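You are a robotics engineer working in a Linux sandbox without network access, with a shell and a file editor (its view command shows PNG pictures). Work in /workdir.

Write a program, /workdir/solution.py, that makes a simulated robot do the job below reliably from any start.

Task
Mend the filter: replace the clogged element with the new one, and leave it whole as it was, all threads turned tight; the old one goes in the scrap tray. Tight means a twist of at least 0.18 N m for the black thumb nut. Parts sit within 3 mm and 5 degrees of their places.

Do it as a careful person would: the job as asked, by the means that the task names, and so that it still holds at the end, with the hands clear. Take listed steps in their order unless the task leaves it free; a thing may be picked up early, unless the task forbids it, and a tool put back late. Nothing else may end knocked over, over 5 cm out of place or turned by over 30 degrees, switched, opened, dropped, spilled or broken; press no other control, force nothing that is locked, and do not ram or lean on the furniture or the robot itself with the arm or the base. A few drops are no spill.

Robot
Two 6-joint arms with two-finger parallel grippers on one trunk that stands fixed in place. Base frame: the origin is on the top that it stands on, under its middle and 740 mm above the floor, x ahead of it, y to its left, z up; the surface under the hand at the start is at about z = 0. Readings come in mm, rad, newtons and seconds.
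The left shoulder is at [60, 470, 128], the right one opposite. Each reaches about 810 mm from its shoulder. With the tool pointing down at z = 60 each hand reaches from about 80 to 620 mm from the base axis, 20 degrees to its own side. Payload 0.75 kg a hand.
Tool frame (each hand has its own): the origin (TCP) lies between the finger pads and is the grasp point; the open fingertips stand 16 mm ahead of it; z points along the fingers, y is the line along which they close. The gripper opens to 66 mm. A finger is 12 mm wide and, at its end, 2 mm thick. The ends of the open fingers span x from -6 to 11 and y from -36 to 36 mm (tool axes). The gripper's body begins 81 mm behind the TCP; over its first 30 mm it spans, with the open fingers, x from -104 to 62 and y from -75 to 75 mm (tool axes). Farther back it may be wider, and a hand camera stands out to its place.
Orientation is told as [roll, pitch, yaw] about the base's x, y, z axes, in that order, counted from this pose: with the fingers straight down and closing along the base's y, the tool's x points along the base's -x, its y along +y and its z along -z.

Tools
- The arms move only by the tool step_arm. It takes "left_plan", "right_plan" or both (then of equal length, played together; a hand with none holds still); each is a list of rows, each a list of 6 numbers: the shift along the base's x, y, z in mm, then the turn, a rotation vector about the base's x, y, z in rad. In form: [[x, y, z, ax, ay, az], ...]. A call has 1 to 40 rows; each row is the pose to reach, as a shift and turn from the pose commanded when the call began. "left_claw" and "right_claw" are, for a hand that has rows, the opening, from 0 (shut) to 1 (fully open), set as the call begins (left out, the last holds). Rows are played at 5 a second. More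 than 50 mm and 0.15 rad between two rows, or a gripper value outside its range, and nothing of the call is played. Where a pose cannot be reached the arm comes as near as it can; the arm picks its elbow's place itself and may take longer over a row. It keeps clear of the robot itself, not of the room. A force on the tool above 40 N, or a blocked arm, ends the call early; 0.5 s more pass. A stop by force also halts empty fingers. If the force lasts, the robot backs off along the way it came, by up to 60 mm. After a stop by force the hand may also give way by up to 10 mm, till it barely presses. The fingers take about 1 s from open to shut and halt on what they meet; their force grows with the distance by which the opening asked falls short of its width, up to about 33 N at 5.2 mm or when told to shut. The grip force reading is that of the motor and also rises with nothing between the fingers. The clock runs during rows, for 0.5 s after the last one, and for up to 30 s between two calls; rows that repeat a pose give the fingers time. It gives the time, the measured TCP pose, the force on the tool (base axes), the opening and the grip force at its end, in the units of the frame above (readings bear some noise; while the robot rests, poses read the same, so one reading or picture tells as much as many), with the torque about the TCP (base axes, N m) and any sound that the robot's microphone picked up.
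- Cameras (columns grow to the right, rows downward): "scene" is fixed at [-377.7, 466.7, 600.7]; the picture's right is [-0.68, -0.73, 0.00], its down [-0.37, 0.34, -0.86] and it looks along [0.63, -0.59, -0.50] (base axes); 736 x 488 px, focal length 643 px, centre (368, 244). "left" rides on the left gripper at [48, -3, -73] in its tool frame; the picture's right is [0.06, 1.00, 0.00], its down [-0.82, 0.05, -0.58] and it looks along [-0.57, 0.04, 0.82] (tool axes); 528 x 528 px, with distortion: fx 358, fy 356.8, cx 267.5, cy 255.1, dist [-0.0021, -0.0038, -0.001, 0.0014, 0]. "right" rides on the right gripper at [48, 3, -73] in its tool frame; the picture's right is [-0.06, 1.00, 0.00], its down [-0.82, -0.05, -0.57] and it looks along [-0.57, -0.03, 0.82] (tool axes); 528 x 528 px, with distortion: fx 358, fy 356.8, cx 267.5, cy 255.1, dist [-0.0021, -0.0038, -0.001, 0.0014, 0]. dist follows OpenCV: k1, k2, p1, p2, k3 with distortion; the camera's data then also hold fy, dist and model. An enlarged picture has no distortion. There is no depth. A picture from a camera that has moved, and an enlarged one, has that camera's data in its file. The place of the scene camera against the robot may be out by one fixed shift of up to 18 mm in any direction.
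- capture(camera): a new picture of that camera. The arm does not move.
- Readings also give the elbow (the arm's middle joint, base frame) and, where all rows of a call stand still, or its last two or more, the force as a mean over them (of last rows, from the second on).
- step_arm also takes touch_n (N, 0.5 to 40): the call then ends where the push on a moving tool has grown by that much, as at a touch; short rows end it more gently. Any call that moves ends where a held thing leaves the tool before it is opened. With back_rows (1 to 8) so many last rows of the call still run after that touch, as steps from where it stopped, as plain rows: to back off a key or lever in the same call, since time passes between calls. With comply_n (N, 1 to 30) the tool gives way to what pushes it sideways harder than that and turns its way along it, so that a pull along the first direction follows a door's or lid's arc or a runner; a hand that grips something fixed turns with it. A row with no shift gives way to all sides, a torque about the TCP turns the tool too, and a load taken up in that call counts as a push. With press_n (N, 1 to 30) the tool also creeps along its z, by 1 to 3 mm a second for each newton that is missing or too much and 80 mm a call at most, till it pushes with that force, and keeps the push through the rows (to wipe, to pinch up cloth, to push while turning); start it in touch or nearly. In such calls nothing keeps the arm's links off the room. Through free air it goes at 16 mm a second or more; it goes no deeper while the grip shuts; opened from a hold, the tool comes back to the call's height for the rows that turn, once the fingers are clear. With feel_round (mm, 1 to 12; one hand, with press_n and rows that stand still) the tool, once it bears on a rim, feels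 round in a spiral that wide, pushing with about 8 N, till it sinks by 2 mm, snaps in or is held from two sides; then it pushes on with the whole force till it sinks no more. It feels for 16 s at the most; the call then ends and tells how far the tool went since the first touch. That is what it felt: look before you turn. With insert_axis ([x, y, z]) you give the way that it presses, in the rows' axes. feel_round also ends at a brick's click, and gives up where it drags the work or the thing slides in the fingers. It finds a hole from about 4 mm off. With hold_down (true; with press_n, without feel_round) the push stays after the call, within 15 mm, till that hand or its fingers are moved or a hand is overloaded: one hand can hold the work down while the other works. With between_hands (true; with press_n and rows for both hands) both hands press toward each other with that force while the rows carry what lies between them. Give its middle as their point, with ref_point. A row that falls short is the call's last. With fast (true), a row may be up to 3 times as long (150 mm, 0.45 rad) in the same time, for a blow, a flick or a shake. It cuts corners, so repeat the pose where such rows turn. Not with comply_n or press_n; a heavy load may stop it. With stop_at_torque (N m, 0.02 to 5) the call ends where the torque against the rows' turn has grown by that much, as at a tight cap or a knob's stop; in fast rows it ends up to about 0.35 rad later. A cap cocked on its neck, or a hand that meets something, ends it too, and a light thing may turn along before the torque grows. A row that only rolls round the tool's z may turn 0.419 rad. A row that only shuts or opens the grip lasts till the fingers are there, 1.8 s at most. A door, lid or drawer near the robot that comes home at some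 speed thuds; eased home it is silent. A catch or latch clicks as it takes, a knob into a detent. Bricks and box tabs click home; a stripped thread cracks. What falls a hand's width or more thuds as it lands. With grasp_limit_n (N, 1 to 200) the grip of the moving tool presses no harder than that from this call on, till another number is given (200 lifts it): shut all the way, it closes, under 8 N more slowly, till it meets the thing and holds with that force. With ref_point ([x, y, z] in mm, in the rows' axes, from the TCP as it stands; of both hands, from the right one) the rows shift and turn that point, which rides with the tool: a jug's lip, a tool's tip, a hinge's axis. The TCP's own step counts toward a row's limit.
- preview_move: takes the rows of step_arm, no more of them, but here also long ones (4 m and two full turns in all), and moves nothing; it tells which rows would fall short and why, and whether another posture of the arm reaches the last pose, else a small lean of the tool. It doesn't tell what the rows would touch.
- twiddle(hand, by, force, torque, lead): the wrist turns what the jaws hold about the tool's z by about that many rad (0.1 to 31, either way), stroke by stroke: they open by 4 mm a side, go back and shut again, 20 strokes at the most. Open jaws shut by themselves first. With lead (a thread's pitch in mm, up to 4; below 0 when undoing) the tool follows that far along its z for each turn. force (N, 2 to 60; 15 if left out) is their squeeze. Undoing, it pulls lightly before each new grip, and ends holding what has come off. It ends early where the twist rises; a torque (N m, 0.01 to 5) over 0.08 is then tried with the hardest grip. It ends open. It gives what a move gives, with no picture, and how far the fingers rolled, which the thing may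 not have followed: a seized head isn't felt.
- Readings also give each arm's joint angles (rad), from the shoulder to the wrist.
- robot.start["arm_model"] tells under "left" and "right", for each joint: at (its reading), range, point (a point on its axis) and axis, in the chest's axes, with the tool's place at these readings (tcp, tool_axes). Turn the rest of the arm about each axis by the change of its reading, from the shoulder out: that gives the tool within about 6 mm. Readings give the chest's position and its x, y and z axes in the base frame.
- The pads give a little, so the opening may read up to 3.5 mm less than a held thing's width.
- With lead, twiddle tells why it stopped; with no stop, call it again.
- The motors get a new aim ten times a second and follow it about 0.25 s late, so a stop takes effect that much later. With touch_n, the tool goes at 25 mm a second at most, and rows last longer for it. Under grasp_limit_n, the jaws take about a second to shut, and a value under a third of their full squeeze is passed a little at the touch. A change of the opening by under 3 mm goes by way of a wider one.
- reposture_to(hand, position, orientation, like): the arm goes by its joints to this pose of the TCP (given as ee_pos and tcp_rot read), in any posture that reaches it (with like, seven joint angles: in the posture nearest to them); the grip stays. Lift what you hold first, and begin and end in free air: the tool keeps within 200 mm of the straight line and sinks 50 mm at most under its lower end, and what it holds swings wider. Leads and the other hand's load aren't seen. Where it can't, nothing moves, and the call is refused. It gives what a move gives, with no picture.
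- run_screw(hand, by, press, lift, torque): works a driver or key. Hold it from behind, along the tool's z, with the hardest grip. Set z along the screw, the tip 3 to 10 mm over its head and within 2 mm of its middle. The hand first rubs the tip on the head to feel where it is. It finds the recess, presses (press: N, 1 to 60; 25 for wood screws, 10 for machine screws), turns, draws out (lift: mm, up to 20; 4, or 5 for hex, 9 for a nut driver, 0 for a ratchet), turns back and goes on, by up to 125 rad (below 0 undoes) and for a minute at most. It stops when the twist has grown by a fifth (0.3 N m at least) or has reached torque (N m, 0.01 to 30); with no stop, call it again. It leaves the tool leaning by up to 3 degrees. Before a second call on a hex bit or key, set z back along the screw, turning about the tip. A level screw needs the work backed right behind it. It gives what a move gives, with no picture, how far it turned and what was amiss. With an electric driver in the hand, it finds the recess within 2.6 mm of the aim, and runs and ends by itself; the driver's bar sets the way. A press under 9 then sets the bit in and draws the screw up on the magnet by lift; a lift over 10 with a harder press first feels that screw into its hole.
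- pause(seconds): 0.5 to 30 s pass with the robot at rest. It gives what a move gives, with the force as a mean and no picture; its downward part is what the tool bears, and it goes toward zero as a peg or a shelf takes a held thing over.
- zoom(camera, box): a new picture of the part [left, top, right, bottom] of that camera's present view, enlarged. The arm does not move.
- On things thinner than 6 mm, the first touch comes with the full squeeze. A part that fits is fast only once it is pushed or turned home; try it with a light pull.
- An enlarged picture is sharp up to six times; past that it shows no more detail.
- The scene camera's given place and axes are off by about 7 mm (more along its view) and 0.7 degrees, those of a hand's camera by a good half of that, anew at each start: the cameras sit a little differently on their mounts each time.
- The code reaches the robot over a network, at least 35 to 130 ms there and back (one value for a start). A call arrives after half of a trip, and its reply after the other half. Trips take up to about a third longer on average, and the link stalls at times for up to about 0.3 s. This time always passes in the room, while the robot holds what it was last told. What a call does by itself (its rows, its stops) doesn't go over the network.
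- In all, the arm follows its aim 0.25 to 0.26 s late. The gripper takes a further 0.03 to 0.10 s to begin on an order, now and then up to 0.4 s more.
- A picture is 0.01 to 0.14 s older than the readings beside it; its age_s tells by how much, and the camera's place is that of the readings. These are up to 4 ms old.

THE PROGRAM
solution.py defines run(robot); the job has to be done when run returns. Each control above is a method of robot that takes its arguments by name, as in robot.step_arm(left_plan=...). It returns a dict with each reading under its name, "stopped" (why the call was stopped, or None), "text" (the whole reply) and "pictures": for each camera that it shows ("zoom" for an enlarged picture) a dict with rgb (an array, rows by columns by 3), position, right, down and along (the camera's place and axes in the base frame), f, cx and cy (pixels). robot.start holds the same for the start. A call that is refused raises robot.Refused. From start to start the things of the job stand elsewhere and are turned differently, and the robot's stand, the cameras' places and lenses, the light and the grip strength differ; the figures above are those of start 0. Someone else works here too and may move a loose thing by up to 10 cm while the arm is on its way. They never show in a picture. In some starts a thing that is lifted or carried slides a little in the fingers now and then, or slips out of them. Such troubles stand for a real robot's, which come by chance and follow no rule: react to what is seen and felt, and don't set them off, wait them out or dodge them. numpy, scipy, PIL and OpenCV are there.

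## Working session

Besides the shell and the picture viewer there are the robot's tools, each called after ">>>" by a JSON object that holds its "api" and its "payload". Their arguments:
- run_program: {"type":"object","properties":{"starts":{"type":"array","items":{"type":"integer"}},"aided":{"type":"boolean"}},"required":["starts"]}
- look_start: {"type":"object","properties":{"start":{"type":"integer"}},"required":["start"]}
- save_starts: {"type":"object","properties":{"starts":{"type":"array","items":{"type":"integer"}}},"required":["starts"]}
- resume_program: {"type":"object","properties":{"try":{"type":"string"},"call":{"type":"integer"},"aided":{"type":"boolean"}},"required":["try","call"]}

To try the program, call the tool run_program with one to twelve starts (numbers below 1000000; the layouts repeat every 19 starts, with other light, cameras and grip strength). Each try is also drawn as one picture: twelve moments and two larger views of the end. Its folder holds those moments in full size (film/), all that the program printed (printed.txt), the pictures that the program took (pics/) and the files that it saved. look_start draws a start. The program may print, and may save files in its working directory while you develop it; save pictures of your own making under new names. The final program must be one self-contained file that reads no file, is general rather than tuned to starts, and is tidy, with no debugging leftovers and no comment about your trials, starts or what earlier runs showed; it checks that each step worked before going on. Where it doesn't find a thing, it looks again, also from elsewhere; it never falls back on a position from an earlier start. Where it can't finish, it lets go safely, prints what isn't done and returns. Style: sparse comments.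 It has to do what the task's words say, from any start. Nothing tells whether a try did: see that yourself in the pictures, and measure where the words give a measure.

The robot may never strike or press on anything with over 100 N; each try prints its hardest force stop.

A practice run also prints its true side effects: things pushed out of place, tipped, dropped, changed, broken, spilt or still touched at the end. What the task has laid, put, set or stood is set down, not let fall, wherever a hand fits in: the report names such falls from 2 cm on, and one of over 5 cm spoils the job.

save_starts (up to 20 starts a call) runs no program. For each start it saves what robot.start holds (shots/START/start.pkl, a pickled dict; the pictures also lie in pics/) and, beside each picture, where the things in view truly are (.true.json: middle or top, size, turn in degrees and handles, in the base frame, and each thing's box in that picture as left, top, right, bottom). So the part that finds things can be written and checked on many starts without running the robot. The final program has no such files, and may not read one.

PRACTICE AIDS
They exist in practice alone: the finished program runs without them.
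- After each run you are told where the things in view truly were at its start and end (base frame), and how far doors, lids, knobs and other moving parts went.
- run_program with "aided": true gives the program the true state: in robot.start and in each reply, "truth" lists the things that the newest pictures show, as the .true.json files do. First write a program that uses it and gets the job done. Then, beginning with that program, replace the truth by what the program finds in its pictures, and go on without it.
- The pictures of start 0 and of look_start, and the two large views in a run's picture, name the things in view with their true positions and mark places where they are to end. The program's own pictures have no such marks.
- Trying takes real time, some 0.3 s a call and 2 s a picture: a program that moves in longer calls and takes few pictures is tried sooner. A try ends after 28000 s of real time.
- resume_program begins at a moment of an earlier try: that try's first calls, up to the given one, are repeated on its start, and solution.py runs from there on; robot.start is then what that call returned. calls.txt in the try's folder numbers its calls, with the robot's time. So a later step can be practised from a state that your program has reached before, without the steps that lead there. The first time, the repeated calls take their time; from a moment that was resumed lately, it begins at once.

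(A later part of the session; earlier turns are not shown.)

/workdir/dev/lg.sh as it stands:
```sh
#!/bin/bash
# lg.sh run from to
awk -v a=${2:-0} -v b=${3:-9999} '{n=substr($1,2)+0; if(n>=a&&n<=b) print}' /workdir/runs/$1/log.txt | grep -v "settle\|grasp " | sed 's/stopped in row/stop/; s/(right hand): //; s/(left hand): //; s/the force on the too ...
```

```bash
cd /workdir; for s in 61 65 68 74; do echo == $s; grep -v "^.*spy" runs/027_start$s/log.txt | awk '{n=substr($1,2)+0; if(n>=8&&n<=42) print}' | cut -c1-165 | head -42; done; echo == 64; dev/lg.sh 027_start64 165 180 | head -12
```

```text
== 61
[8] mount right [-0.3 0.4 11.2] 0.94
[10] nut? [147.5 -10.0 135.0] 0.93
[12]    mark thumb nut [0.2 -0.0 -0.4] 0.66
[12]    filter 5 [1.3 0.2 2.3] [0.4 1.4 3.1] 0.01
[12] filter at [152.8 -10.7 0.0] 3.06
[14]    mark thumb nut [-0.0 -0.0 -0.4] 0.70
[14]    filter 5 [-0.2 -0.7 -0.1] [0.1 -0.0 -0.1] 0.02
[14] filter at [152.6 -11.5 -0.0] 2.92
[24] === stage prepared
[24]    rotation [2.9 -0.0] 0.00
[26]    filter 4 [-0.2 -0.2 -0.1] [-0.0 0.0 0.0] 0.03
[27]    pinpoint thumb nut [1.2 -0.1 132.0] 0.73 T[155 -10 126] tilt 0 yaw -90.0
[28]       settle [-1.3 -0.4 0.2] [0.1 0.2 0.2]
[31]       settle [4.8 -1.4 3.3] [0.2 -0.2 0.0]
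[32]       settle [-0.2 -0.1 1.2] [0.0 0.1 0.7]
[33] grasp thumb nut 29.0
[33]    gripped [-0.2 0.2 134.5] tilt [0.0 0.1] q5 2.59 F [1.5 5.6 -0.9] -0.08 0.13 0.00 29.0 T[155 -10 126] tilt 0 yaw -90.0 t 46.50
[34]    turned [-0.1 0.1 135.6] tilt [-0.1 0.2] q5 -2.60 F [-0.1 5.2 0.1] 0.08 0.12 -0.05 29.0 T[155 -10 126] tilt 0 yaw -153.0 t 49.90
[36]       settle [-1.3 0.1 -0.8] [-0.3 0.0 -0.0]
[37]       settle [-0.8 0.9 -1.1] [-0.1 -0.1 0.3]
[38]       settle [0.4 -0.5 -1.3] [-0.5 -0.4 0.3]
[39] grasp thumb nut 28.5
[39]    gripped [-0.3 0.5 137.2] tilt [-0.4 0.6] q5 2.60 F [0.8 5.8 -0.1] -0.20 0.20 -0.01 28.5 T[155 -10 126] tilt 0 yaw -153.0 t 57.80
[40]    turned [0.3 0.4 138.1] tilt [-0.7 0.7] q5 -2.59 F [-0.1 1.2 0.2] -0.28 0.06 -0.06 28.5 T[155 -10 127] tilt 0 yaw 144.0 t 61.20
[42]       settle [-0.1 -0.7 -2.1] [-0.9 -0.5 -0.0]
== 65
[8] mount right [1.7 -1.3 2.3] 1.00
[10] nut? [212.5 2.5 135.0] 1.00
[12]    mark thumb nut [-0.3 0.3 -0.3] 0.70
[12]    filter 5 [-1.2 -3.7 -1.7] [0.5 -2.8 0.7] 0.04
[12] filter at [203.7 -2.6 -0.0] 0.66
[14]    mark thumb nut [-0.1 0.1 -0.2] 0.76
[14]    filter 5 [1.4 6.7 3.6] [-0.0 0.0 -0.3] 0.03
[14] filter at [205.1 4.2 0.0] 0.41
[24] === stage prepared
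[24]    rotation [0.4 -0.0] 0.00
[26]    filter 4 [0.1 -0.1 -0.6] [-0.0 0.0 0.1] 0.04
[27]    pinpoint thumb nut [1.3 -0.2 131.8] 0.77 T[205 -10 126] tilt 0 yaw -90.0
[28]       settle [-1.1 -0.4 -1.4] [0.0 -0.1 0.2]
[32] >> step_arm {} -> stopped in row 3 (right hand): the force on the tool passed its limit at 44 N (the readings are 
[33] >> reposture_to {'hand': 'right', 'position': [218.2771894260186, -26.339812214798826, 138.2611186340249], 'orientation': [0.028059782998712257, -0.068375767084
[33]       settle [-14.1 22.3 5.7] [4.8 -0.6 -2.9]
[34] >> step_arm {} -> None 
[34]       settle [-0.8 1.2 -2.0] [0.3 -0.4 -1.1]
[35] >> step_arm {} -> None 
[35]       settle [-0.9 -0.7 -1.8] [-0.3 -0.2 -0.1]
[36] >> step_arm {} -> None 
[36]       settle [-0.3 -0.3 0.2] [-0.1 -0.3 -0.1]
[37] >> step_arm {'right_claw': 0.0} -> None 
[37] grasp thumb nut 28.8
[37]    gripped [1.3 0.4 134.5] tilt [0.2 0.1] q5 2.50 F [1.4 3.8 2.7] -0.21 0.04 0.01 28.8 T[205 -10 126] tilt 0 yaw -91.0 t 52.20
[38] >> step_arm {} -> None 
[38]    turned [-0.3 1.0 134.8] tilt [0.1 0.3] q5 -2.69 F [1.2 0.9 1.6] 0.29 -0.05 0.02 28.7 T[205 -10 126] tilt 0 yaw -155.0 t 55.60
[39] >> step_arm {'right_claw': 0.696969696969697} -> None 
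[40] >> step_arm {} -> None 
[40]       settle [1.1 1.1 3.7] [0.3 0.1 -0.0]
[41] >> step_arm {} -> None 
[41]       settle [0.8 0.8 0.4] [0.2 0.1 0.0]
[42] >> step_arm {} -> None 
[42]       settle [0.4 0.4 0.3] [0.1 0.2 0.1]
== 68
[8] nut? [250.0 -107.5 135.0] 1.00
[10]    mark thumb nut [-0.1 0.4 -0.3] 0.69
[10]    filter 5 [1.9 -1.5 -0.8] [0.4 0.8 0.8] 0.04
[10] filter at [254.1 -110.2 -0.0] 0.79
[12]    mark thumb nut [-0.4 0.3 -0.3] 0.78
[12]    filter 5 [0.5 -0.3 0.0] [-0.0 -0.1 -0.0] 0.05
[12] filter at [254.5 -110.5 0.0] 0.76
[22] === stage prepared
[22]    rotation [0.8 -0.0] 0.00
[24]    filter 4 [-0.2 0.0 -0.2] [0.0 0.1 0.1] 0.04
[25]    pinpoint thumb nut [1.0 -0.0 132.5] 0.81 T[ 255 -110  126] tilt 0 yaw -90.0
[26]       settle [-0.6 -0.5 -0.2] [0.1 0.0 -0.1]
[29] >> step_arm {} -> stopped in row 5 (right hand): the arm was blocked; the commanded pose is now the measured one 
[30] >> reposture_to {'hand': 'right', 'position': [253.5267729731623, -106.54907309200439, 140.28744382976814], 'orientation': [0.022334658144126218, 0.014455120562
[30]       settle [1.3 -1.9 2.5] [0.2 0.3 0.0]
[31] >> step_arm {} -> None 
[31]       settle [0.2 -1.1 0.2] [-0.1 0.2 -0.0]
[32] >> step_arm {} -> None 
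[32]       settle [-0.4 -0.1 -0.1] [0.1 0.3 -0.1]
[33] >> step_arm {'right_claw': 0.0} -> None 
[33] grasp thumb nut 28.1
[33]    gripped [0.9 -0.4 135.4] tilt [0.4 -0.1] q5 1.79 F [3.2 7.0 0.1] -0.46 0.14 -0.03 28.1 T[ 255 -110  125] tilt 0 yaw -104.0 t 45.50
[34] >> step_arm {} -> None right hand out of reach, approached as far as the arm can: row 14 (row 14: joint 6 at its end (1 is at the shoulder); short by 3.0 mm and
[34]    turned [0.0 -0.5 136.1] tilt [0.5 -0.3] q5 -3.04 F [3.9 5.4 0.5] 0.13 0.41 -0.03 27.9 T[ 255 -110  126] tilt 0 yaw 174.0 t 48.90
[35] >> step_arm {'right_claw': 0.696969696969697} -> None 
[36] >> step_arm {} -> None 
[36]       settle [1.2 -0.3 -1.0] [0.0 0.8 0.0]
[36] ! trouble row 1 steps farther than a row can; nothing moved T[ 255 -110  126] tilt 0 yaw 174.0
[37] >> step_arm {'right_claw': 1.0} -> None right hand out of reach, approached as far as the arm can: row 1 (row 1: joint 6 at its end (1 is at the shoulder); shor
[37]    rotation [0.8 -0.0] 0.00
[37] ! trouble a pose is out of the right arm's reach T[ 255 -110  126] tilt 0 yaw 174.0
[37]    rotation [0.8 -0.0] 0.00
[37] ! trouble a pose is out of the right arm's reach T[ 255 -110  126] tilt 0 yaw 174.0
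[37]    rotation [0.8 -0.0] 0.00
[37] ! trouble a pose is out of the right arm's reach T[ 255 -110  126] tilt 0 yaw 174.0
[37]    rotation [0.8 -0.0] 0.00
[37] ! trouble a pose is out of the right arm's reach T[ 255 -110  126] tilt 0 yaw 174.0
[37]    rotation [0.8 -0.0] 0.00
[37] ! trouble a pose is out of the right arm's reach T[ 255 -110  126] tilt 0 yaw 174.0
[37]    rotation [0.8 -0.0] 0.00
[37] ! trouble a pose is out of the right arm's reach T[ 255 -110  126] tilt 0 yaw 174.0
[37] === stage trouble
== 74
[8] nut? [210.0 -12.5 135.0] 1.00
[10]    mark thumb nut [-0.4 0.4 -0.3] 0.74
[10]    filter 5 [0.7 -3.0 -0.5] [-1.0 -1.0 1.5] 0.04
[10] filter at [207.8 -12.7 -0.0] 1.46
[12]    mark thumb nut [0.1 0.2 -0.6] 0.76
[12]    filter 5 [-0.4 -1.5 -0.7] [0.0 -0.0 0.1] 0.02
[12] filter at [207.3 -14.2 -0.0] 1.57
[22] === stage prepared
[22]    rotation [1.6 -0.0] 0.00
[24]    filter 4 [-0.1 -0.4 -0.1] [-0.0 0.0 -0.0] 0.03
[25]    pinpoint thumb nut [0.7 -0.1 132.9] 0.80 T[205 -10 126] tilt 0 yaw -90.0
[26]       settle [0.3 -0.7 -2.9] [-0.1 -0.1 -0.2]
[29] >> step_arm {} -> stopped in row 5 (right hand): the force on the tool passed its limit at 50 N (the readings are 
[30] >> reposture_to {'hand': 'right', 'position': [223.80516242067424, -36.06979342616012, 140.3293215361743], 'orientation': [-0.012650448094248312, -0.08509850832
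[31] >> step_arm {} -> None 
[31]       settle [-6.3 15.9 6.3] [3.6 -0.6 -1.4]
[32] >> step_arm {} -> stopped in row 2 (right hand): the force on the tool passed its limit at 40 N (the readings are 
[33] >> reposture_to {'hand': 'right', 'position': [215.60740858592735, -26.50492110935221, 139.49018428318442], 'orientation': [-0.007191537297113304, -0.0648942312
[33]       settle [-6.2 16.1 6.3] [3.9 -0.6 -1.7]
[34] >> step_arm {} -> None 
[34]       settle [-6.3 16.0 6.3] [3.9 -0.6 -1.6]
[35] >> step_arm {} -> None 
[35]       settle [-6.3 15.8 6.2] [3.8 -0.6 -1.7]
[36] >> step_arm {} -> None 
[36]       settle [-6.3 15.8 6.2] [3.7 -0.6 -1.7]
[37] >> step_arm {} -> None 
[37]       settle [-6.3 15.7 6.1] [3.7 -0.6 -1.7]
[38] >> step_arm {} -> None 
[38]       settle [-6.2 15.5 6.0] [3.7 -0.6 -1.7]
[39] >> step_arm {} -> None 
[39]       settle [-6.2 15.4 5.8] [3.6 -0.6 -1.7]
[40] >> step_arm {} -> None 
[41] >> step_arm {'right_claw': 0.0} -> None 
[41] grasp thumb nut 48.7
[41] ! trouble the grip missed the thumb nut T[205 -10 126] tilt 0 yaw -90.0
[42] >> step_arm {'right_claw': 1.0} -> None 
[42]    rotation [1.6 -0.0] 0.00
== 64
[166] spy clogged element [125.5 143.7 52.2] 0.89 0.89 86.39 T[124 129 32] tilt 0 yaw -90.0
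[167] tray [118.3 148.3 28.0] 0.78 0.78 116.00 133.00 4.00
[168] === stage scrapped
[170] spy new element [125.2 -148.9 61.0] 0.86 0.83 18.24 T[ 129 -159 28] tilt 0 yaw 80.0
[170] spy new element [125.5 -148.4 59.8] 0.83 0.79 18.24 T[ 129 -159 28] tilt 0 yaw 80.0
[170] rotation [-118.4 -0.0] 4.00
[174] pinpoint new element [127.2 -148.2 58.0] 0.94 T[ 129 -159 28] tilt 0 yaw 80.0
[176] pinpoint new element [127.3 -148.2 56.8] 0.93 T[ 129 -159 28] tilt 0 yaw 80.0
[180] ! trouble a pose is out of the right arm's reach T[ 129 -162 50] tilt 0 yaw 81.0
[180] spot [295.0 -55.0 0.0] 60.00 0.00
[180] rotation [1.6 -0.4] 0.00
[180] ! trouble a pose is out of the right arm's reach T[ 129 -162 50] tilt 0 yaw 81.0
```

```bash
cd /workdir; wc -l src/*.py dev/m1.py; cat dev/mk.sh; cat dev/m1.py; cat src/b_arm.py
```

```text
  351 src/a_vision.py
  273 src/b_arm.py
  622 src/c_job.py
    7 dev/m1.py
 1253 total
#!/bin/bash
# builds a development solution.py from the hooks and the given parts
cd /workdir; cat dev/hooks.py "$@" > solution.py
cat >> solution.py <<'EOT'

def run(robot):
    try: main(Proxy(robot))
    finally: dump()
EOT
def main(robot):
    job=Job(robot)
    try:
        job.prepare(); snap(job,'prepared'); job.remove(job.nut); snap(job,'nut off'); job.remove(job.bowl); snap(job,'bowl off'); job.discard(); snap(job,'scrapped')
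        job.fit(job.new); snap(job,'new on'); job.fit(job.bowl); snap(job,'bowl on'); job.fasten(); snap(job,'nut on'); job.rest(job.right); log('DONE')
    except Trouble as e:
        snap(job,'trouble'); robot.capture(camera='scene'); log('TROUBLE',e)


class Rig:
    """The robot and its latest readings."""

    def __init__(self, robot):
        self.robot, self.state = robot, robot.start

    def step(self, **arguments):
        self.state = self.robot.step_arm(**arguments)
        return self.state["stopped"]

    def picture(self, camera, box=None):
        if box is None:
            return self.robot.capture(camera=camera)["pictures"][camera]
        return self.robot.zoom(camera=camera, box=box)["pictures"]["zoom"]


class Arm:
    """One arm. Poses are true ones: the readings, corrected by joint offsets that its camera has measured.

    The aim is what the joints were last told; the play tells where each stands in its dead band, from -1 to 1.
    """

    def __init__(self, rig, side):
        self.rig, self.side = rig, side
        model = rig.robot.start["arm_model"][side]
        self.used = [j for j, axis in enumerate(model["axis"]) if np.any(axis)]
        chest = np.array(rig.state["chest position"])
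        self.axes = unit(np.array(model["axis"])[self.used])
        self.pivots = np.array(model["point"])[self.used] + chest
        self.zero, self.limits = np.array(model["at"])[self.used], np.array(model["range"])[self.used]
        self.tcp = np.array(model["tcp"]) + chest
        self.tool = Rotation.from_matrix(np.array(model["tool_axes"]).T).as_matrix()
        self.offsets, self.play = np.zeros(6), np.zeros(6)
        self.aim = self.eye = self.load = self.load_top = self.load_axis = None

    def read(self, name):
        return np.array(self.rig.state[f"{self.side}_{name}"], float)

    def chain(self, q):
        """The tool's position, rotation and Jacobian at the given joint angles."""
        rotation, shift, axes, pivots = np.eye(3), np.zeros(3), [], []
        for axis, pivot, own in zip(self.axes, self.pivots, turn(self.axes * (q - self.zero)[:, None])):
            axes.append(rotation @ axis)
            pivots.append(rotation @ pivot + shift)
            shift = shift + rotation @ (pivot - own @ pivot)
            rotation = rotation @ own
        tcp = rotation @ self.tcp + shift
        return tcp, rotation @ self.tool, np.vstack([np.cross(axes, tcp - np.array(pivots)).T, np.transpose(axes)])

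    def solve(self, position, rotation, q):
        """Joint angles for a pose, from q on; None where there are none."""
        scale = np.array([1, 1, 1, 200, 200, 200])
        for _ in range(40):
            p, r, jac = self.chain(q)
            error = np.r_[position - p, turn_of(rotation @ r.T)] * scale
            if norm(error) < 0.02:
                return q
            jac = jac * scale[:, None]
            step = np.linalg.solve(jac.T @ jac + 20 * np.eye(6), jac.T @ error)
            q = q + step * min(1.0, 0.4 / abs(step).max())
        return None

    def posture(self, position, rotation):
        """Joint angles for a pose that lies well within reach and keeps the elbow off the side wall, else None."""
        q = self.solve(position, rotation, self.zero)
        if q is None:
            return None
        q[5] = (q[5] + np.pi) % (2 * np.pi) - np.pi
        shoulder, upper = turn(self.axes[:2] * (q - self.zero)[:2, None])
        outward = (shoulder @ upper @ (self.pivots[2] - self.pivots[1]))[1] * np.sign(self.pivots[0, 1])
        room = np.minimum(q - self.offsets - self.limits[:, 0], self.limits[:, 1] - q + self.offsets)
        return q if outward < 55 and np.all(room > [0.1, 0.05, 0.45, 0.1, 0.05, 0.2]) else None

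    def within_reach(self, position, rotation):
        """The position, drawn toward the middle of the arm's reach as far as need be."""
        for _ in range(30):
            if self.posture(position, rotation) is not None:
                return position
            spoke = position - self.pivots[1]
            position = position + 8 * unit(350 * unit(flat(spoke)) - flat(spoke) - 0.3 * UP * spoke[2])
        raise Trouble(f"a pose is out of the {self.side} arm's reach")

    def bearing(self, position):
        return np.arctan2(*(position - self.pivots[0])[1::-1])

    def joints(self):
        """The joint readings are coarse; the tool's read pose refines them."""
        q = self.read("joint angles")[self.used]
        p, r, jac = self.chain(q)
        rotation = Rotation.from_euler("xyz", self.read("tcp_rot")).as_matrix() @ DOWN
        weight = 1 / np.array([0.12] * 3 + [0.002] * 3)
        error, jac = np.r_[self.read("ee_pos") - p, turn_of(rotation @ r.T)] * weight, jac * weight[:, None]
        return q + np.linalg.solve(jac.T @ jac + np.eye(6) / 0.0007 ** 2, jac.T @ error) + self.offsets

    def pose(self):
        return self.chain(self.joints())[:2]

    def correct(self, shift, rotation, pivot):
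        """Takes note that the hand truly stands so much shifted and turned about the pivot."""
        q = self.joints()
        p, r, _ = self.chain(q)
        true = self.solve(pivot + shift + rotation @ (p - pivot), rotation @ r, q)
        if true is not None:
            self.offsets = self.offsets + true - q

    def lag(self, q):
        """How far each joint sags from its aim, and how far it trails it through friction."""
        reach = norm(flat(self.chain(q)[0] - self.pivots[0]))
        return np.array([[0, -0.039 * reach, -7.5, 0, 0, 0], [2.3, 0.03 * reach, 6.5, 2, 4, 2.5]]) / 1000

    def take_aim(self):
        """Commands a pose outright, so that the aim is known."""
        q = self.joints() - self.offsets
        self.aim, self.play = q + self.lag(q)[0], np.zeros(6)
        p, r, _ = self.chain(self.aim)
        orientation = Rotation.from_matrix(r @ DOWN).as_euler("xyz")
        with contextlib.suppress(self.rig.robot.Refused):
            self.rig.state = self.rig.robot.reposture_to(hand=self.side, position=p.tolist(),
                                                         orientation=orientation.tolist(),
                                                         like=self.read("joint angles").tolist())

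    def follow(self, path, claw=None, **options):
        """Plays a path of joint angles, with each joint's lag taken up beforehand. Tells why it stopped, if so."""
        if claw is not None:
            options[f"{self.side}_claw"] = float(np.clip(claw / 66, 0, 1))
        for first in range(0, len(path), 40):
            goals = np.vstack([self.joints(), path[first:first + 40]]) - self.offsets
            play, aims = self.play, []
            sag, band = self.lag(goals[0])
            strain = np.clip(self.aim - goals[0] - sag - band * play, -band - 0.003, band + 0.003)
            for last, goal in zip(goals, goals[1:]):
                play = np.where(abs(goal - last) > 5e-4, np.sign(goal - last), play)
                sag, band = self.lag(goal)
                aims.append(goal + sag + band * play + strain)
            p0, r0, _ = self.chain(self.aim)
            rows = [[*(p - p0), *turn_of(r @ r0.T)] for p, r, _ in map(self.chain, aims)]
            stopped = self.rig.step(**{f"{self.side}_plan": np.round(rows, 5).tolist()}, **options)
            q = self.joints() - self.offsets
            sag, band = self.lag(q)
            self.aim, self.play = aims[-1], np.clip((aims[-1] - q - sag - strain) / band, -1, 1)
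            if stopped:
                self.take_aim()
            if self.load and self.read("opening") < self.load.width - 12:
                raise Trouble(f"the {self.unload().name} slipped out of the fingers")
            if stopped:
                return stopped
        return None

    def go(self, position, rotation=None, pace=25.0, **options):
        """Moves along a straight line; pace is the longest row."""
        path = [self.joints()]
        p0, r0, _ = self.chain(path[0])
        rotation = r0 if rotation is None else rotation
        roll = 0.0
        if norm(turn_of(rotation @ r0.T)) > 0.5 and self.posture(position, rotation) is not None:
            roll = self.posture(position, rotation)[5] - path[0][5]
        spin = turn_of(rotation @ turn(-UP * roll) @ r0.T)
        count = int(np.ceil(1.5 * max(norm(position - p0) / pace, (norm(spin) + abs(roll)) / 0.1, 0.1)))
        for t in np.linspace(0, 1, count + 1)[1:]:
            t = t * t * (3 - 2 * t)
            path.append(self.solve(p0 + t * (position - p0), turn(t * spin) @ r0 @ turn(UP * t * roll), path[-1]))
            if path[-1] is None:
                raise Trouble(f"a move leads out of the {self.side} arm's reach")
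        return self.follow(path[1:], **options)

    def rise(self, height, **options):
        p, r = self.pose()
        return self.go(p + UP * height, r, **options)

    def settle(self, position, rotation, tolerance=0.5, height=1.5, point=np.zeros(3), tries=8):
        """Brings a point of the tool (tool axes) to where it lies in the given pose; the wrist does the last bit."""
        if norm(self.pose()[0] - position) > 6 + height or norm(turn_of(rotation @ self.pose()[1].T)) > 0.04:
            self.go(position, rotation, pace=15)
        weight = np.array([1, 1, 0.5, 50, 50, 30])
        for _ in range(tries):
            q = self.joints()
            p, r, jac = self.chain(q)
            jac[:3] += np.cross(jac[3:].T, r @ point).T
            error = np.r_[position + rotation @ point - p - r @ point, turn_of(rotation @ r.T)]
            log('      settle', error[:3], np.degrees(error[3:]))  #D
            near = abs(error[2]) < height and norm(error[3:5]) < 0.02 and norm(error[:2]) < 2.5
            if near and norm(error[:2]) < tolerance:
                return True
            if near and r[2, 2] < -0.97:
                step = np.r_[0, 0, 0, np.linalg.solve(jac[:2, 3:5], error[:2]), 0]
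            else:
                if abs(np.linalg.solve(jac, error)[1]) < 0.004:
                    jac[:, 1] = 0
                jac *= weight[:, None]
                step = np.linalg.solve(jac.T @ jac + 200 * np.eye(6), jac.T @ (error * weight))
            self.follow([q + 0.85 * step] * 2)
        return False

    def roll(self, angle, pace=0.4, **options):
        """Turns the last joint alone, clockwise as seen from behind the tool."""
        t = np.linspace(0, angle, int(np.ceil(abs(angle) / pace)) + 1)
        return self.follow(self.joints() + t[:, None] * np.eye(6)[5], **options)

    def feel_round(self):
        """Presses down and feels round for the hole."""
        self.rig.step(**{f"{self.side}_plan": [[0] * 6] * 5}, press_n=8, feel_round=3, insert_axis=[0, 0, -1])
        self.take_aim()

    def twist(self):
        """The torque against a clockwise roll."""
        return -self.read("moment") @ self.pose()[1][:, 2]

    def claw(self, opening, **options):
        travel = abs(opening - self.read("opening")) if opening else 20
        return self.follow([self.joints()] * int(2 + travel / 15), claw=opening, **options)

    def held(self):
        """The top and the axis of the part in the fingers."""
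        p, r = self.pose()
        return p + r @ self.load_top, r @ self.load_axis

    def foot_height(self):
        return self.held()[0][2] - self.load.height

    def unload(self):
        part, self.load = self.load, None
        part.top = self.held()[0]
        return part

    def pose_for(self, foot, rotation):
        """The hand's pose, near the rotation, that holds the part upright with its foot at the place."""
        rotation = onto(rotation @ self.load_axis, UP) @ rotation
        return foot + UP * self.load.height - rotation @ self.load_top, rotation

    def measure_load(self):
        """Measures how the part sits in the fingers; it may have slid and tipped in them."""
        (top, axis), (p, r) = self.held(), self.pose()
        view = self.look(self.load.extent(top, axis), 10)
        tops = top + lattice(np.arange(-4, 5), [0], np.arange(-6, 23))[..., None, :] @ r.T
        axes = turn(np.arange(-3, 4)[:, None] * 0.05 * r[:, 1]) @ axis
        fits = locate(view, self.load, tops, axes, 1.0, (2, 2, 2, 0.03, 0.03, 0.03))
        keep('view', name='load', view=view.__dict__, part=self.load.name, top=top, axis=axis, truth=self.rig.robot.truth)  #D
        log('   load', self.load.name, [((t - p) @ r, np.degrees(a @ r)[:2], round(s, 2)) for t, a, s in fits[:1]], brief(self, self.load))  #D
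        if not fits or fits[0][2] < 0.62:
            return False
        if abs(((fits[0][0] - top) @ r)[2]) > 3: log('! slid', self.load.name, (fits[0][0] - top) @ r, np.degrees(fits[0][1] @ r)[:2])  #D
        self.load_top, self.load_axis = (fits[0][0] - p) @ r, fits[0][1] @ r
        return True

    def camera(self, position, rotation):
        """The camera as it stands with the hand in a pose."""
        return self.eye.moved(position, rotation, np.zeros(3))

    def look(self, points=None, margin=4.0):
        """A picture of the hand's camera, enlarged round the points if any are given."""
        p, r = self.pose()
        camera, box = self.camera(p, r), None
        if points is not None:
            pixels, margin = camera.project(points), margin / camera.pixel_size(points.mean(0))
            low, high = np.maximum(pixels.min(0) - margin, 0), np.minimum(pixels.max(0) + margin, camera.size)
            half = camera.size / 2 * np.clip(((high - low) / camera.size).max(), 1 / 6, 1)
            middle = np.clip((low + high) / 2, half, camera.size - half)
            box = np.r_[middle - half, middle + half].round().astype(int).tolist()
        view = View(self.rig.picture(self.side, box), camera.position, camera.axes, (p, r, float(self.read("opening"))))
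        keep('look', view=view.__dict__, side=self.side, load=self.load and self.load.name, truth=self.rig.robot.truth)  #D
        return view

    def measure_mount(self):
        """Finds the camera's true place on the hand."""
        p, r, _ = self.chain(self.joints() - self.offsets)
        given = View(self.rig.picture(self.side)).moved(-p, r.T, p)
        mount, share = find_mount(given, float(self.read("opening")))
        self.eye = given.moved(mount, np.eye(3), np.zeros(3))
        log('mount', self.side, mount, round(share, 2))  #D
        keep('mount', view=given.__dict__, mount=mount, opening=float(self.read("opening")))  #D
        return share > 0.7
```

```bash
cd /workdir; cat src/c_job.py | head -420
```

```text
def hand_points():
    """Points on the underside of the hand's body with its camera, and on its open fingers, in tool axes."""
    body = [lattice(np.linspace(-104, 62, 9), np.linspace(-75, 75, 8), [-81]), lattice([30, 50, 70], [-22, 0, 22], [-55])]
    fingers = [lattice(xs, [-y, -33, 33, y], [z])
               for z, xs, y in ((16, (-3, 11), 37), (0, (-6, 16), 43), (-25, (-10, 22), 52), (-55, (-15, 30), 70))]
    return [np.vstack([points.reshape(-1, 3) for points in group]) for group in (body, fingers)]


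class Table:
    """Which places of the table were seen to be bare (1), covered (-1) or not at all (0)."""
    STEP = 5.0

    def __init__(self):
        self.cells = level_grid(np.array([250.0, 0, 0]), 450, self.STEP)
        self.state = np.zeros(self.cells.shape[:2], int)

    def note(self, view):
        colours = view.colours(self.cells, 1.5)
        bare, seen = measure("pale", colours) < -0.9 * (colours.mean(-1) + 15), view.shows(self.cells)
        self.state[seen & ~bare & (self.state == 0)] = -1
        self.state[seen & bare] = 1

    def at(self, values, point):
        return values.flat[self.distance(point).argmin()]

    def distance(self, point):
        return norm(flat(self.cells - point))

    def room(self):
        return ndimage.distance_transform_edt(~ndimage.binary_opening(self.state < 1, np.ones((2, 2)))) * self.STEP

    def relief(self):
        """Whatever covers the table is taken to rise steeply from its edge."""
        return np.clip(1.4 * self.STEP * (ndimage.distance_transform_edt(self.state < 0) - 1), 0, 265)


class Job:
    HAND = hand_points()
    LOOKOUTS = {"right": [(130, -40, 0), (240, -40, 0), (70, -190, 0), (200, -200, 0), (270, -330, 0),
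                          (230, -130, 1.5), (320, -60, 0.6), (150, -230, -1.3)],
                "left": [(110, 150, 0), (240, 130, 0), (70, 230, 0), (250, 290, 0), (200, 30, 0),
                         (230, 130, -1.5), (320, 60, -0.6), (150, 230, 1.3)]}
    LOOKOUT_HEIGHT = 285.0
    STROKE = 5.2
    TWIST = 0.36

    def __init__(self, robot):
        self.rig, self.table = Rig(robot), Table()
        self.right, self.left = Arm(self.rig, "right"), Arm(self.rig, "left")
        self.parts = [replace(part) for part in (NUT, BOWL, OLD_ELEMENT, NEW_ELEMENT)]
        self.nut, self.bowl, self.old, self.new = self.parts
        self.centre, self.yaw, self.tray, self.tight = None, 0.0, None, False

    # Getting about

    def heights(self, spare=None):
        """How high things stand on each place of the table, leaving one part out."""
        heights = self.table.relief()
        columns = [(np.zeros(3), 45, 70), (np.zeros(3), 20, 200)]
        if self.centre is not None:
            heights[self.table.distance(self.centre) < 110] = 0
            columns += [(self.centre, 66, 45)] + [(self.centre, 5, ROD_TIP)] * (not (spare and spare.fitted))
        if self.tray is not None:
            heights[self.table.distance(self.tray) < 130] = 0
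            columns.append((self.tray, 100, 35))
        for part in self.parts:
            if part.top is not None and not part.fitted:
                heights[self.table.distance(part.top) < 45] = 0
            if part.top is not None and part is not spare and not (spare and spare.fitted and part.fitted):
                columns.append((part.top, part.width / 2 + 3, part.top[2]))
        for place, radius, height in columns:
            heights = np.where(self.table.distance(place) < radius, np.maximum(heights, height), heights)
        return heights

    def crowding(self, position, rotation, heights):
        """By how much the hand's body and its fingers fall short of a safe distance from things."""
        near, short = (heights > 0) & (self.table.distance(position) < 190), 0
        for points in self.HAND:
            gaps = (position + points @ rotation.T)[:, None] - (self.table.cells[near] + UP * heights[near][:, None])
            gaps[..., 2] = np.maximum(gaps[..., 2], 0)
            short += 25 - norm(gaps).min(initial=25)
        return short

    def best_rotation(self, arm, poses, lift, spare=None):
        """Of the poses that the arm reaches, also when lifted, the rotation that keeps clearest and leans least."""
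        heights = self.heights(spare)

        def cost(pose):
            position, rotation = pose
            ahead = heading(self.yaw if arm is self.right else arm.bearing(position))
            lean, swing = np.arccos(np.clip([-rotation[2, 2], -unit(flat(rotation[:, 0])) @ ahead], -1, 1))
            return self.crowding(position, rotation, heights) + 30 * lean + 2 * swing

        for position, rotation in sorted(poses, key=cost):
            if all(arm.posture(position + UP * height, rotation) is not None for height in (0, lift)):
                log('   rotation', np.degrees([np.arctan2(-rotation[1, 0], -rotation[0, 0]), np.arcsin(-rotation[2, 0])]), self.crowding(position, rotation, heights).round())  #D
                return rotation
        raise Trouble(f"a place is out of the {arm.side} arm's reach")

    def yaws(self):
        return self.yaw + np.arange(-11, 13) * np.pi / 12

    def safe_level(self, arm, start, end):
        """The height at which the hand and its load clear the things between two places."""
        way, cells = flat(end - start), self.table.cells
        along = np.clip(dot(cells - start, way) / max(way @ way, 1), 0, 1)
        aside, heights = norm(flat(cells - start - along[..., None] * way)), self.heights()
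        hang = max(16, arm.load.height + arm.load_top[2]) if arm.load else 16
        return min(max(heights[aside < 55].max(initial=self.bowl.height) + hang + 22,
                       heights[aside < 125].max(initial=0) - 35), 300)

    def travel(self, arm, position, rotation, **options):
        """Goes up as far as the things on the way ask for, across, and down."""
        (p, r), stages = arm.pose(), []
        if norm(flat(position - p)) > 15 or norm(turn_of(rotation @ r.T)) > 0.3:
            level = self.safe_level(arm, p, position)
            if p[2] < level - 5:
                stages.append((arm.within_reach(flat(p) + UP * level, r), r))
            if position[2] < level - 5:
                stages.append((arm.within_reach(flat(position) + UP * level, rotation), rotation))
        if any(arm.go(*stage, **options) for stage in stages + [(position, rotation)]):
            raise Trouble(f"the {arm.side} arm was stopped on its way")

    def rest(self, arm):
        self.travel(arm, np.array([260, np.sign(arm.pivots[0, 1]) * 350, self.LOOKOUT_HEIGHT]), DOWN, claw=66)

    def lookouts(self, arm):
        """Pictures of the table from on high, each with the place that lies in its middle."""
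        for x, y, yaw in self.LOOKOUTS[arm.side]:
            rotation = pointing_down(yaw)
            self.travel(arm, arm.within_reach(np.array([x, y, self.LOOKOUT_HEIGHT]), rotation), rotation)
            view = arm.look()
            if arm.offsets.any() and not arm.load:
                self.table.note(view)
            yield view, np.array([x, y, 0]) + 60 * heading(yaw)

    def look_down(self, arm, place, height):
        rotation = pointing_down(arm.bearing(place) / 2)
        place = flat(place) + 40 * rotation[:, 0]
        self.travel(arm, arm.within_reach(place + UP * max(height, self.safe_level(arm, place, place)), rotation), rotation)
        return arm.look()

    # The filter

    def screws(self):
        return self.centre + SCREWS @ turn(UP * self.yaw).T

    def sight_filter(self, arm, mark, slack, swing, least):
        """The filter's shift and turn about the rod's tip as the hand's camera sees it, or None.

        The screws lie in one plane, so a fitted part (the mark) is needed to tell an unknown tilt.
        """
        tip = self.centre + UP * ROD_TIP
        top = self.centre + UP * mark.seat if mark else tip
        view = arm.look(np.vstack([self.screws(), top + UP * 15]), 6 + slack * 0.6)
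        pairs = match_screws(screw_spots(view, self.centre, 70 + slack), self.screws(), slack, swing)
        keep('view', name='filter', view=view.__dict__, centre=self.centre, pairs=pairs, truth=self.rig.robot.truth)  #D
        if len(pairs) < least:
            log('   screws', len(pairs))  #D
            return None
        sigma = np.array([20, 20, 20, 0.06, 0.06, 0.06 + swing] if mark else [0.7, 0.7, 0.7, 0.003, 0.003, 0.004])
        scale = 0.06 + 0.2 * view.pixel_size(self.centre)
        shift, rotation, misfit = line_up(view.position, pairs, tip, sigma, scale)
        if mark:
            half, depth = (5, 0.3) if len(pairs) == 4 else (20, 3)
            fits = locate(view.moved(-rotation.T @ shift, rotation.T, tip), mark, level_grid(top, half, 1.0), UP, 1.0,
                          (2, 2, depth, 0.01, 0.01, 0.01))
            log('   mark', mark.name, [(t - top, round(s, 2)) for t, a, s in fits[:1]])  #D
            if not fits or fits[0][2] < 0.5:
                return None
            pairs.append((top, tip + shift + rotation @ (fits[0][0] - tip)))
            shift, rotation, misfit = line_up(view.position, pairs, tip, sigma, scale)
        log('   filter', len(pairs), shift, np.degrees(turn_of(rotation)), round(misfit, 2))  #D
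        return (shift, rotation) if misfit < 1.5 and rotation[2, 2] > 0.97 else None

    def fix_filter(self, arm, height):
        """Measures the filter from above; its axis and its foot correct the arm's tilt and height."""
        self.travel(arm, arm.within_reach(self.centre + UP * height, DOWN), DOWN)
        sight = self.sight_filter(arm, self.nut, 35, np.pi / 2, 3)
        if sight:
            (shift, rotation), p = sight, arm.pose()[0]
            level = onto(rotation[:, 2], UP)
            foot = p + level @ (self.centre + UP * ROD_TIP + shift - rotation[:, 2] * ROD_TIP - p)
            arm.correct(-UP * foot[2], level, p)
            self.centre, self.yaw = flat(foot), self.yaw + turn_of(level @ rotation)[2]
            log('filter at', self.centre, np.degrees(self.yaw))  #D
        return bool(sight)

    def find_filter(self, arm):
        """Looks for the nut, and for the screws round it before coming nearer."""
        for view, middle in self.lookouts(arm):
            tops = level_grid(middle + UP * self.nut.seat, 170, 2.5)
            for place, _, score in best_poses(view, self.nut.figure[:1], tops, UP, 2.5, 2):
                log('nut?', place, round(score, 2))  #D
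                self.centre, self.yaw = flat(place), 0.0
                if score > 0.8 and self.fix_filter(arm, self.LOOKOUT_HEIGHT):
                    any(self.fix_filter(arm, height) for height in (210, 190, 230))
                    for part in (self.nut, self.bowl, self.old):
                        part.top = self.centre + UP * part.seat
                    return
        raise Trouble("the filter was not found")

    def take_bearings(self, arm, mark=None):
        """Corrects the arm's pose by the filter: a little by the screws alone, or afresh with a mark."""
        sight = self.sight_filter(arm, mark, *((45, 0.2) if mark else (4, 0.03)), 2)
        if sight:
            shift, rotation = sight
            arm.correct(-rotation.T @ shift, rotation.T, self.centre + UP * ROD_TIP)
        return bool(sight)

    def face_filter(self, arm, part, height):
        """Goes to the nearest place so high over a part's seat from which the camera sees all the screws."""
        rotation = self.grip_rotation(arm, replace(part, fitted=True, top=self.centre + UP * part.seat))
        for back in range(0, 200, 8):
            place = self.centre + UP * (part.seat + height) + back * unit(flat(rotation[:, 0]))
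            if arm.camera(place, rotation).project(self.screws())[:, 1].min() > (15 if arm.offsets.any() else 60):
                break
        self.travel(arm, arm.within_reach(place, rotation), rotation)

    def square_up(self, arm, mark):
        sights = 0
        for height in (60, 60, 85, 45, 110):
            self.face_filter(arm, mark, height)
            sights += self.take_bearings(arm, mark)
            if sights == 2:
                break
        if not sights:
            raise Trouble(f"the {arm.side} hand does not see the filter")

    # Finding the parts

    def pinpoint(self, arm, part, slack):
        """Measures a part's place from near by."""
        view = arm.look(part.extent(part.top, UP), slack + 6)
        rises = np.arange(-4, 13 if part.fitted else 5, 2)[:, None]
        fits = locate(view, part, level_grid(part.top, slack, 1.0)[..., None, :] + UP * rises, UP, 1.0)
        keep('view', name='pinpoint', view=view.__dict__, part=part.name, top=part.top, truth=self.rig.robot.truth)  #D
        log('   pinpoint', part.name, [(t - (self.centre if part.fitted else 0), round(s, 2)) for t, a, s in fits[:1]], brief(self, part))  #D
        if not fits or fits[0][2] < 0.6:
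            return False
        part.top = fits[0][0]
        return True

    def see_on_rod(self, arm, part):
        self.face_filter(arm, part, 60)
        self.take_bearings(arm)
        guess = replace(part, fitted=True, top=self.centre + UP * part.seat)
        if not self.pinpoint(arm, guess, 4 if arm is self.right else 12):
            return False
        part.top, part.fitted = guess.top, True
        return True

    def spy(self, view, part, near, half, least):
        """The places where the picture may show the part standing on the table."""
        step, heights, places = np.clip(half / 60, 2, 3), self.heights(), []
        for top, _, share in locate(view, part, level_grid(flat(near) + UP * part.height, half, step), UP, step):
            score = share * likeness(view, part.figure, top, UP, 2.0)
            if score > 0.33: log('   spy', part.name, top, round(share, 2), round(score, 2), self.table.at(self.table.relief(), top), brief(self, part))  #D
            if ((score > least or share > 0.8) and self.table.at(heights, top) < 150
                    and all(norm(top - place) > 20 for place in places)):
                places.append(top)
        return places

    def see_on_table(self, arm, part, near):
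        for top in self.spy(self.look_down(arm, near, 210), part, near, 120, 0.45):
            part.top, part.fitted = top, False
            return True
        return False

    def find(self, arm, part):
        """Looks for a part where it was last, then all over the table, then on the rod."""
        if part.top is not None:
            near_rod = norm(flat(part.top - self.centre)) < 20
            if near_rod and self.see_on_rod(arm, part) or self.see_on_table(arm, part, part.top):
                return
        log('! searching', part.name, brief(self, part))  #D
        for view, middle in self.lookouts(arm):
            if any(self.see_on_table(arm, part, top) for top in self.spy(view, part, middle, 240, 0.35)):
                return
        if not self.see_on_rod(arm, part):
            raise Trouble(f"the {part.name} was not found")

    # Taking and setting down

    def grip_position(self, part, rotation):
        return part.top - UP * part.grip_depth - rotation[:, 0] * (0 if part is self.nut else 3)

    def grip_rotation(self, arm, part):
        leans = (0, 0.1, 0.2, 0.3, 0.4, 0.5, 0.6, -0.2, -0.4)
        rotations = [pointing_down(yaw, lean) for lean in leans for yaw in self.yaws()]
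        poses = [(self.grip_position(part, rotation), rotation) for rotation in rotations]
        return self.best_rotation(arm, poses, 105 if part.fitted else 60, part)

    def pick(self, arm, part):
        rotation, hover = self.grip_rotation(arm, part), UP * (part.grip_depth + 32)
        self.travel(arm, self.grip_position(part, rotation) + hover, rotation, claw=66)
        if not self.pinpoint(arm, part, 18):
            raise Trouble(f"the {part.name} is no longer in its place")
        arm.settle(self.grip_position(part, rotation) + hover, rotation, 1.2, 6)
        if (arm.go(self.grip_position(part, rotation) + UP * 2, rotation, pace=10, touch_n=20)
                or not self.pinpoint(arm, part, 8)):
            arm.rise(hover[2])
            raise Trouble(f"the fingers did not get round the {part.name}")
        arm.settle(self.grip_position(part, rotation), rotation, 0.8)
        self.grasp(arm, part)

    def grasp(self, arm, part):
        arm.claw(0)
        log('grasp', part.name, arm.read("opening"))  #D
        if abs(arm.read("opening") - part.width + 1) > 4:
            raise Trouble(f"the grip missed the {part.name}")
        p, r = arm.pose()
        arm.load, arm.load_top, arm.load_axis = part, (part.top - p) @ r * [1, 0, 1], UP @ r

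    def lift(self, arm):
        """Lifts the gripped part straight off the rod or the table."""
        part = arm.load
        height, pace = (ROD_TIP + 14 - arm.foot_height(), 8) if part.fitted else (25, 12)
        part.fitted, part.top = False, None
        if arm.rise(height, pace=pace):
            raise Trouble(f"the {part.name} is stuck")

    def release(self, arm):
        part = arm.unload()
        part.fitted = norm(flat(part.top - self.centre)) < 20
        arm.claw(min(66, part.width + 16))
        arm.rise(part.grip_depth + 32, pace=15)

    def carry(self, arm, foot):
        """Brings the held part upright over a place; gives the hand's rotation."""
        rotation = self.best_rotation(arm, [arm.pose_for(foot, pointing_down(yaw)) for yaw in self.yaws()], 90)
        self.travel(arm, *arm.pose_for(foot + UP * 90, rotation))
        return rotation

    def set_down(self, arm, foot, rotation):
        """Lowers the held part till it stands, and lets go. Tells whether the way was free."""
        arm.measure_load()
        arm.go(*arm.pose_for(foot + UP * 14, rotation), pace=8, touch_n=15)
        for _ in range(2):
            arm.go(*arm.pose_for(foot - UP * 14, rotation), pace=2.5, touch_n=8)
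            if arm.foot_height() < foot[2] + 5:
                break
            arm.measure_load()
        log('   down', arm.pose()[0] - arm.pose_for(foot, rotation)[0], brief(self, arm.load))  #D
        if arm.foot_height() > foot[2] + 14:
            arm.go(*arm.pose_for(foot + UP * 90, rotation))
            return False
        self.release(arm)
        return True

    def free_spots(self, arm, part):
        """Bare places near the filter where the hand has room to set the part down and to take it again."""
        heights, cells, distance = self.heights(), self.table.cells, self.table.distance
        room = np.minimum(self.table.room(), ndimage.distance_transform_edt(heights == 0) * Table.STEP) - part.width / 2
        merit = np.minimum(room, 60) - 0.08 * distance(self.centre) - 0.15 * abs(distance(arm.pivots[0]) - 380)
        merit[(distance(self.centre) < 125) | (distance(arm.pivots[0]) < 220) | (cells[..., 0] < 110)] = -np.inf
        merit[room < 15] = -np.inf
        while merit.max() > -np.inf:
            spot = cells[np.unravel_index(merit.argmax(), merit.shape)]
            merit[distance(spot) < 40] = -np.inf
            grip = spot + UP * (part.height - part.grip_depth)
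            crowding = min(self.crowding(grip, pointing_down(yaw), heights) for yaw in (-1, 0, 1))
            log('   spot', spot, self.table.at(room, spot).round(), crowding.round())  #D
            if crowding < 7 and arm.posture(spot + UP * 200, DOWN) is not None:
                yield spot

    def park(self, arm):
        if not any(self.set_down(arm, spot, self.carry(arm, spot)) for spot in self.free_spots(arm, arm.load)):
            raise Trouble(f"there is no room to set the {arm.load.name} down")

    def let_go(self, arm):
        """Frees the hand; what it still holds is set down, on the rod if that runs through it."""
        part = arm.load
        if part and norm(flat(arm.held()[0] - self.centre)) < 20 and arm.foot_height() < ROD_TIP + 2:
            if part is not self.nut:
                arm.rise(part.seat - part.height - 6 - arm.foot_height(), pace=3, touch_n=12)
            self.release(arm)
        elif part:
            self.park(arm)
        if arm.read("opening") < 60:
            arm.claw(66)

    # The tray

    def spy_tray(self, arm, view):
        """Finds the tray by its colour. With a load in the way, its known place stands as long as it fits."""
        cells = self.table.cells + UP * 28
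        colours, seen = view.colours(cells, 1.0), view.shows(cells)
        if arm.load:
            hidden = Delaunay(view.project(arm.load.extent(*arm.held())))
            seen &= hidden.find_simplex(view.project(cells)) < 0
        vote = seen * np.where(measure("orange", colours) > 0.6 * (colours.mean(-1) + 15), 1, -1).astype(np.float32)
        grid, scores = level_grid(np.zeros(3), 110, Table.STEP), []
        for angle in np.arange(12) * np.pi / 12:
            inside = np.all(abs(grid @ turn(UP * angle))[..., :2] < [65, 80], -1)
            scores.append(cv2.filter2D(vote, -1, (inside / inside.sum()).astype(np.float32)))
        score = np.max(scores, 0)
        keep('view', name='tray', view=view.__dict__, truth=self.rig.robot.truth)  #D
        log('   tray', cells[score > score.max() - 0.01].mean(0), score.max().round(2), self.tray is not None and score[self.table.distance(self.tray) < 15].max().round(2), [t.get('top') for t in self.rig.robot.truth if 'tray' in t['name']][:1])  #D
        if score.max() < (0.15 if arm.load else 0.3):
            return False
        if not arm.load or score[self.table.distance(self.tray) < 15].max() < 0.8 * score.max():
            self.tray = flat(cells[score > score.max() - 0.01].mean(0))
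        return True

    def find_tray(self, arm):
        for view, _ in self.lookouts(arm):
            if self.spy_tray(arm, view) and self.spy_tray(arm, self.look_down(arm, self.tray, 170)):
                return
        raise Trouble("the scrap tray was not found")

    def scrap(self, arm, part):
        self.take(arm, part)
        for _ in range(4):
            place = self.tray
            rotation = self.carry(arm, place + UP * 4)
            if not self.spy_tray(arm, arm.look()):
                self.find_tray(arm)
```

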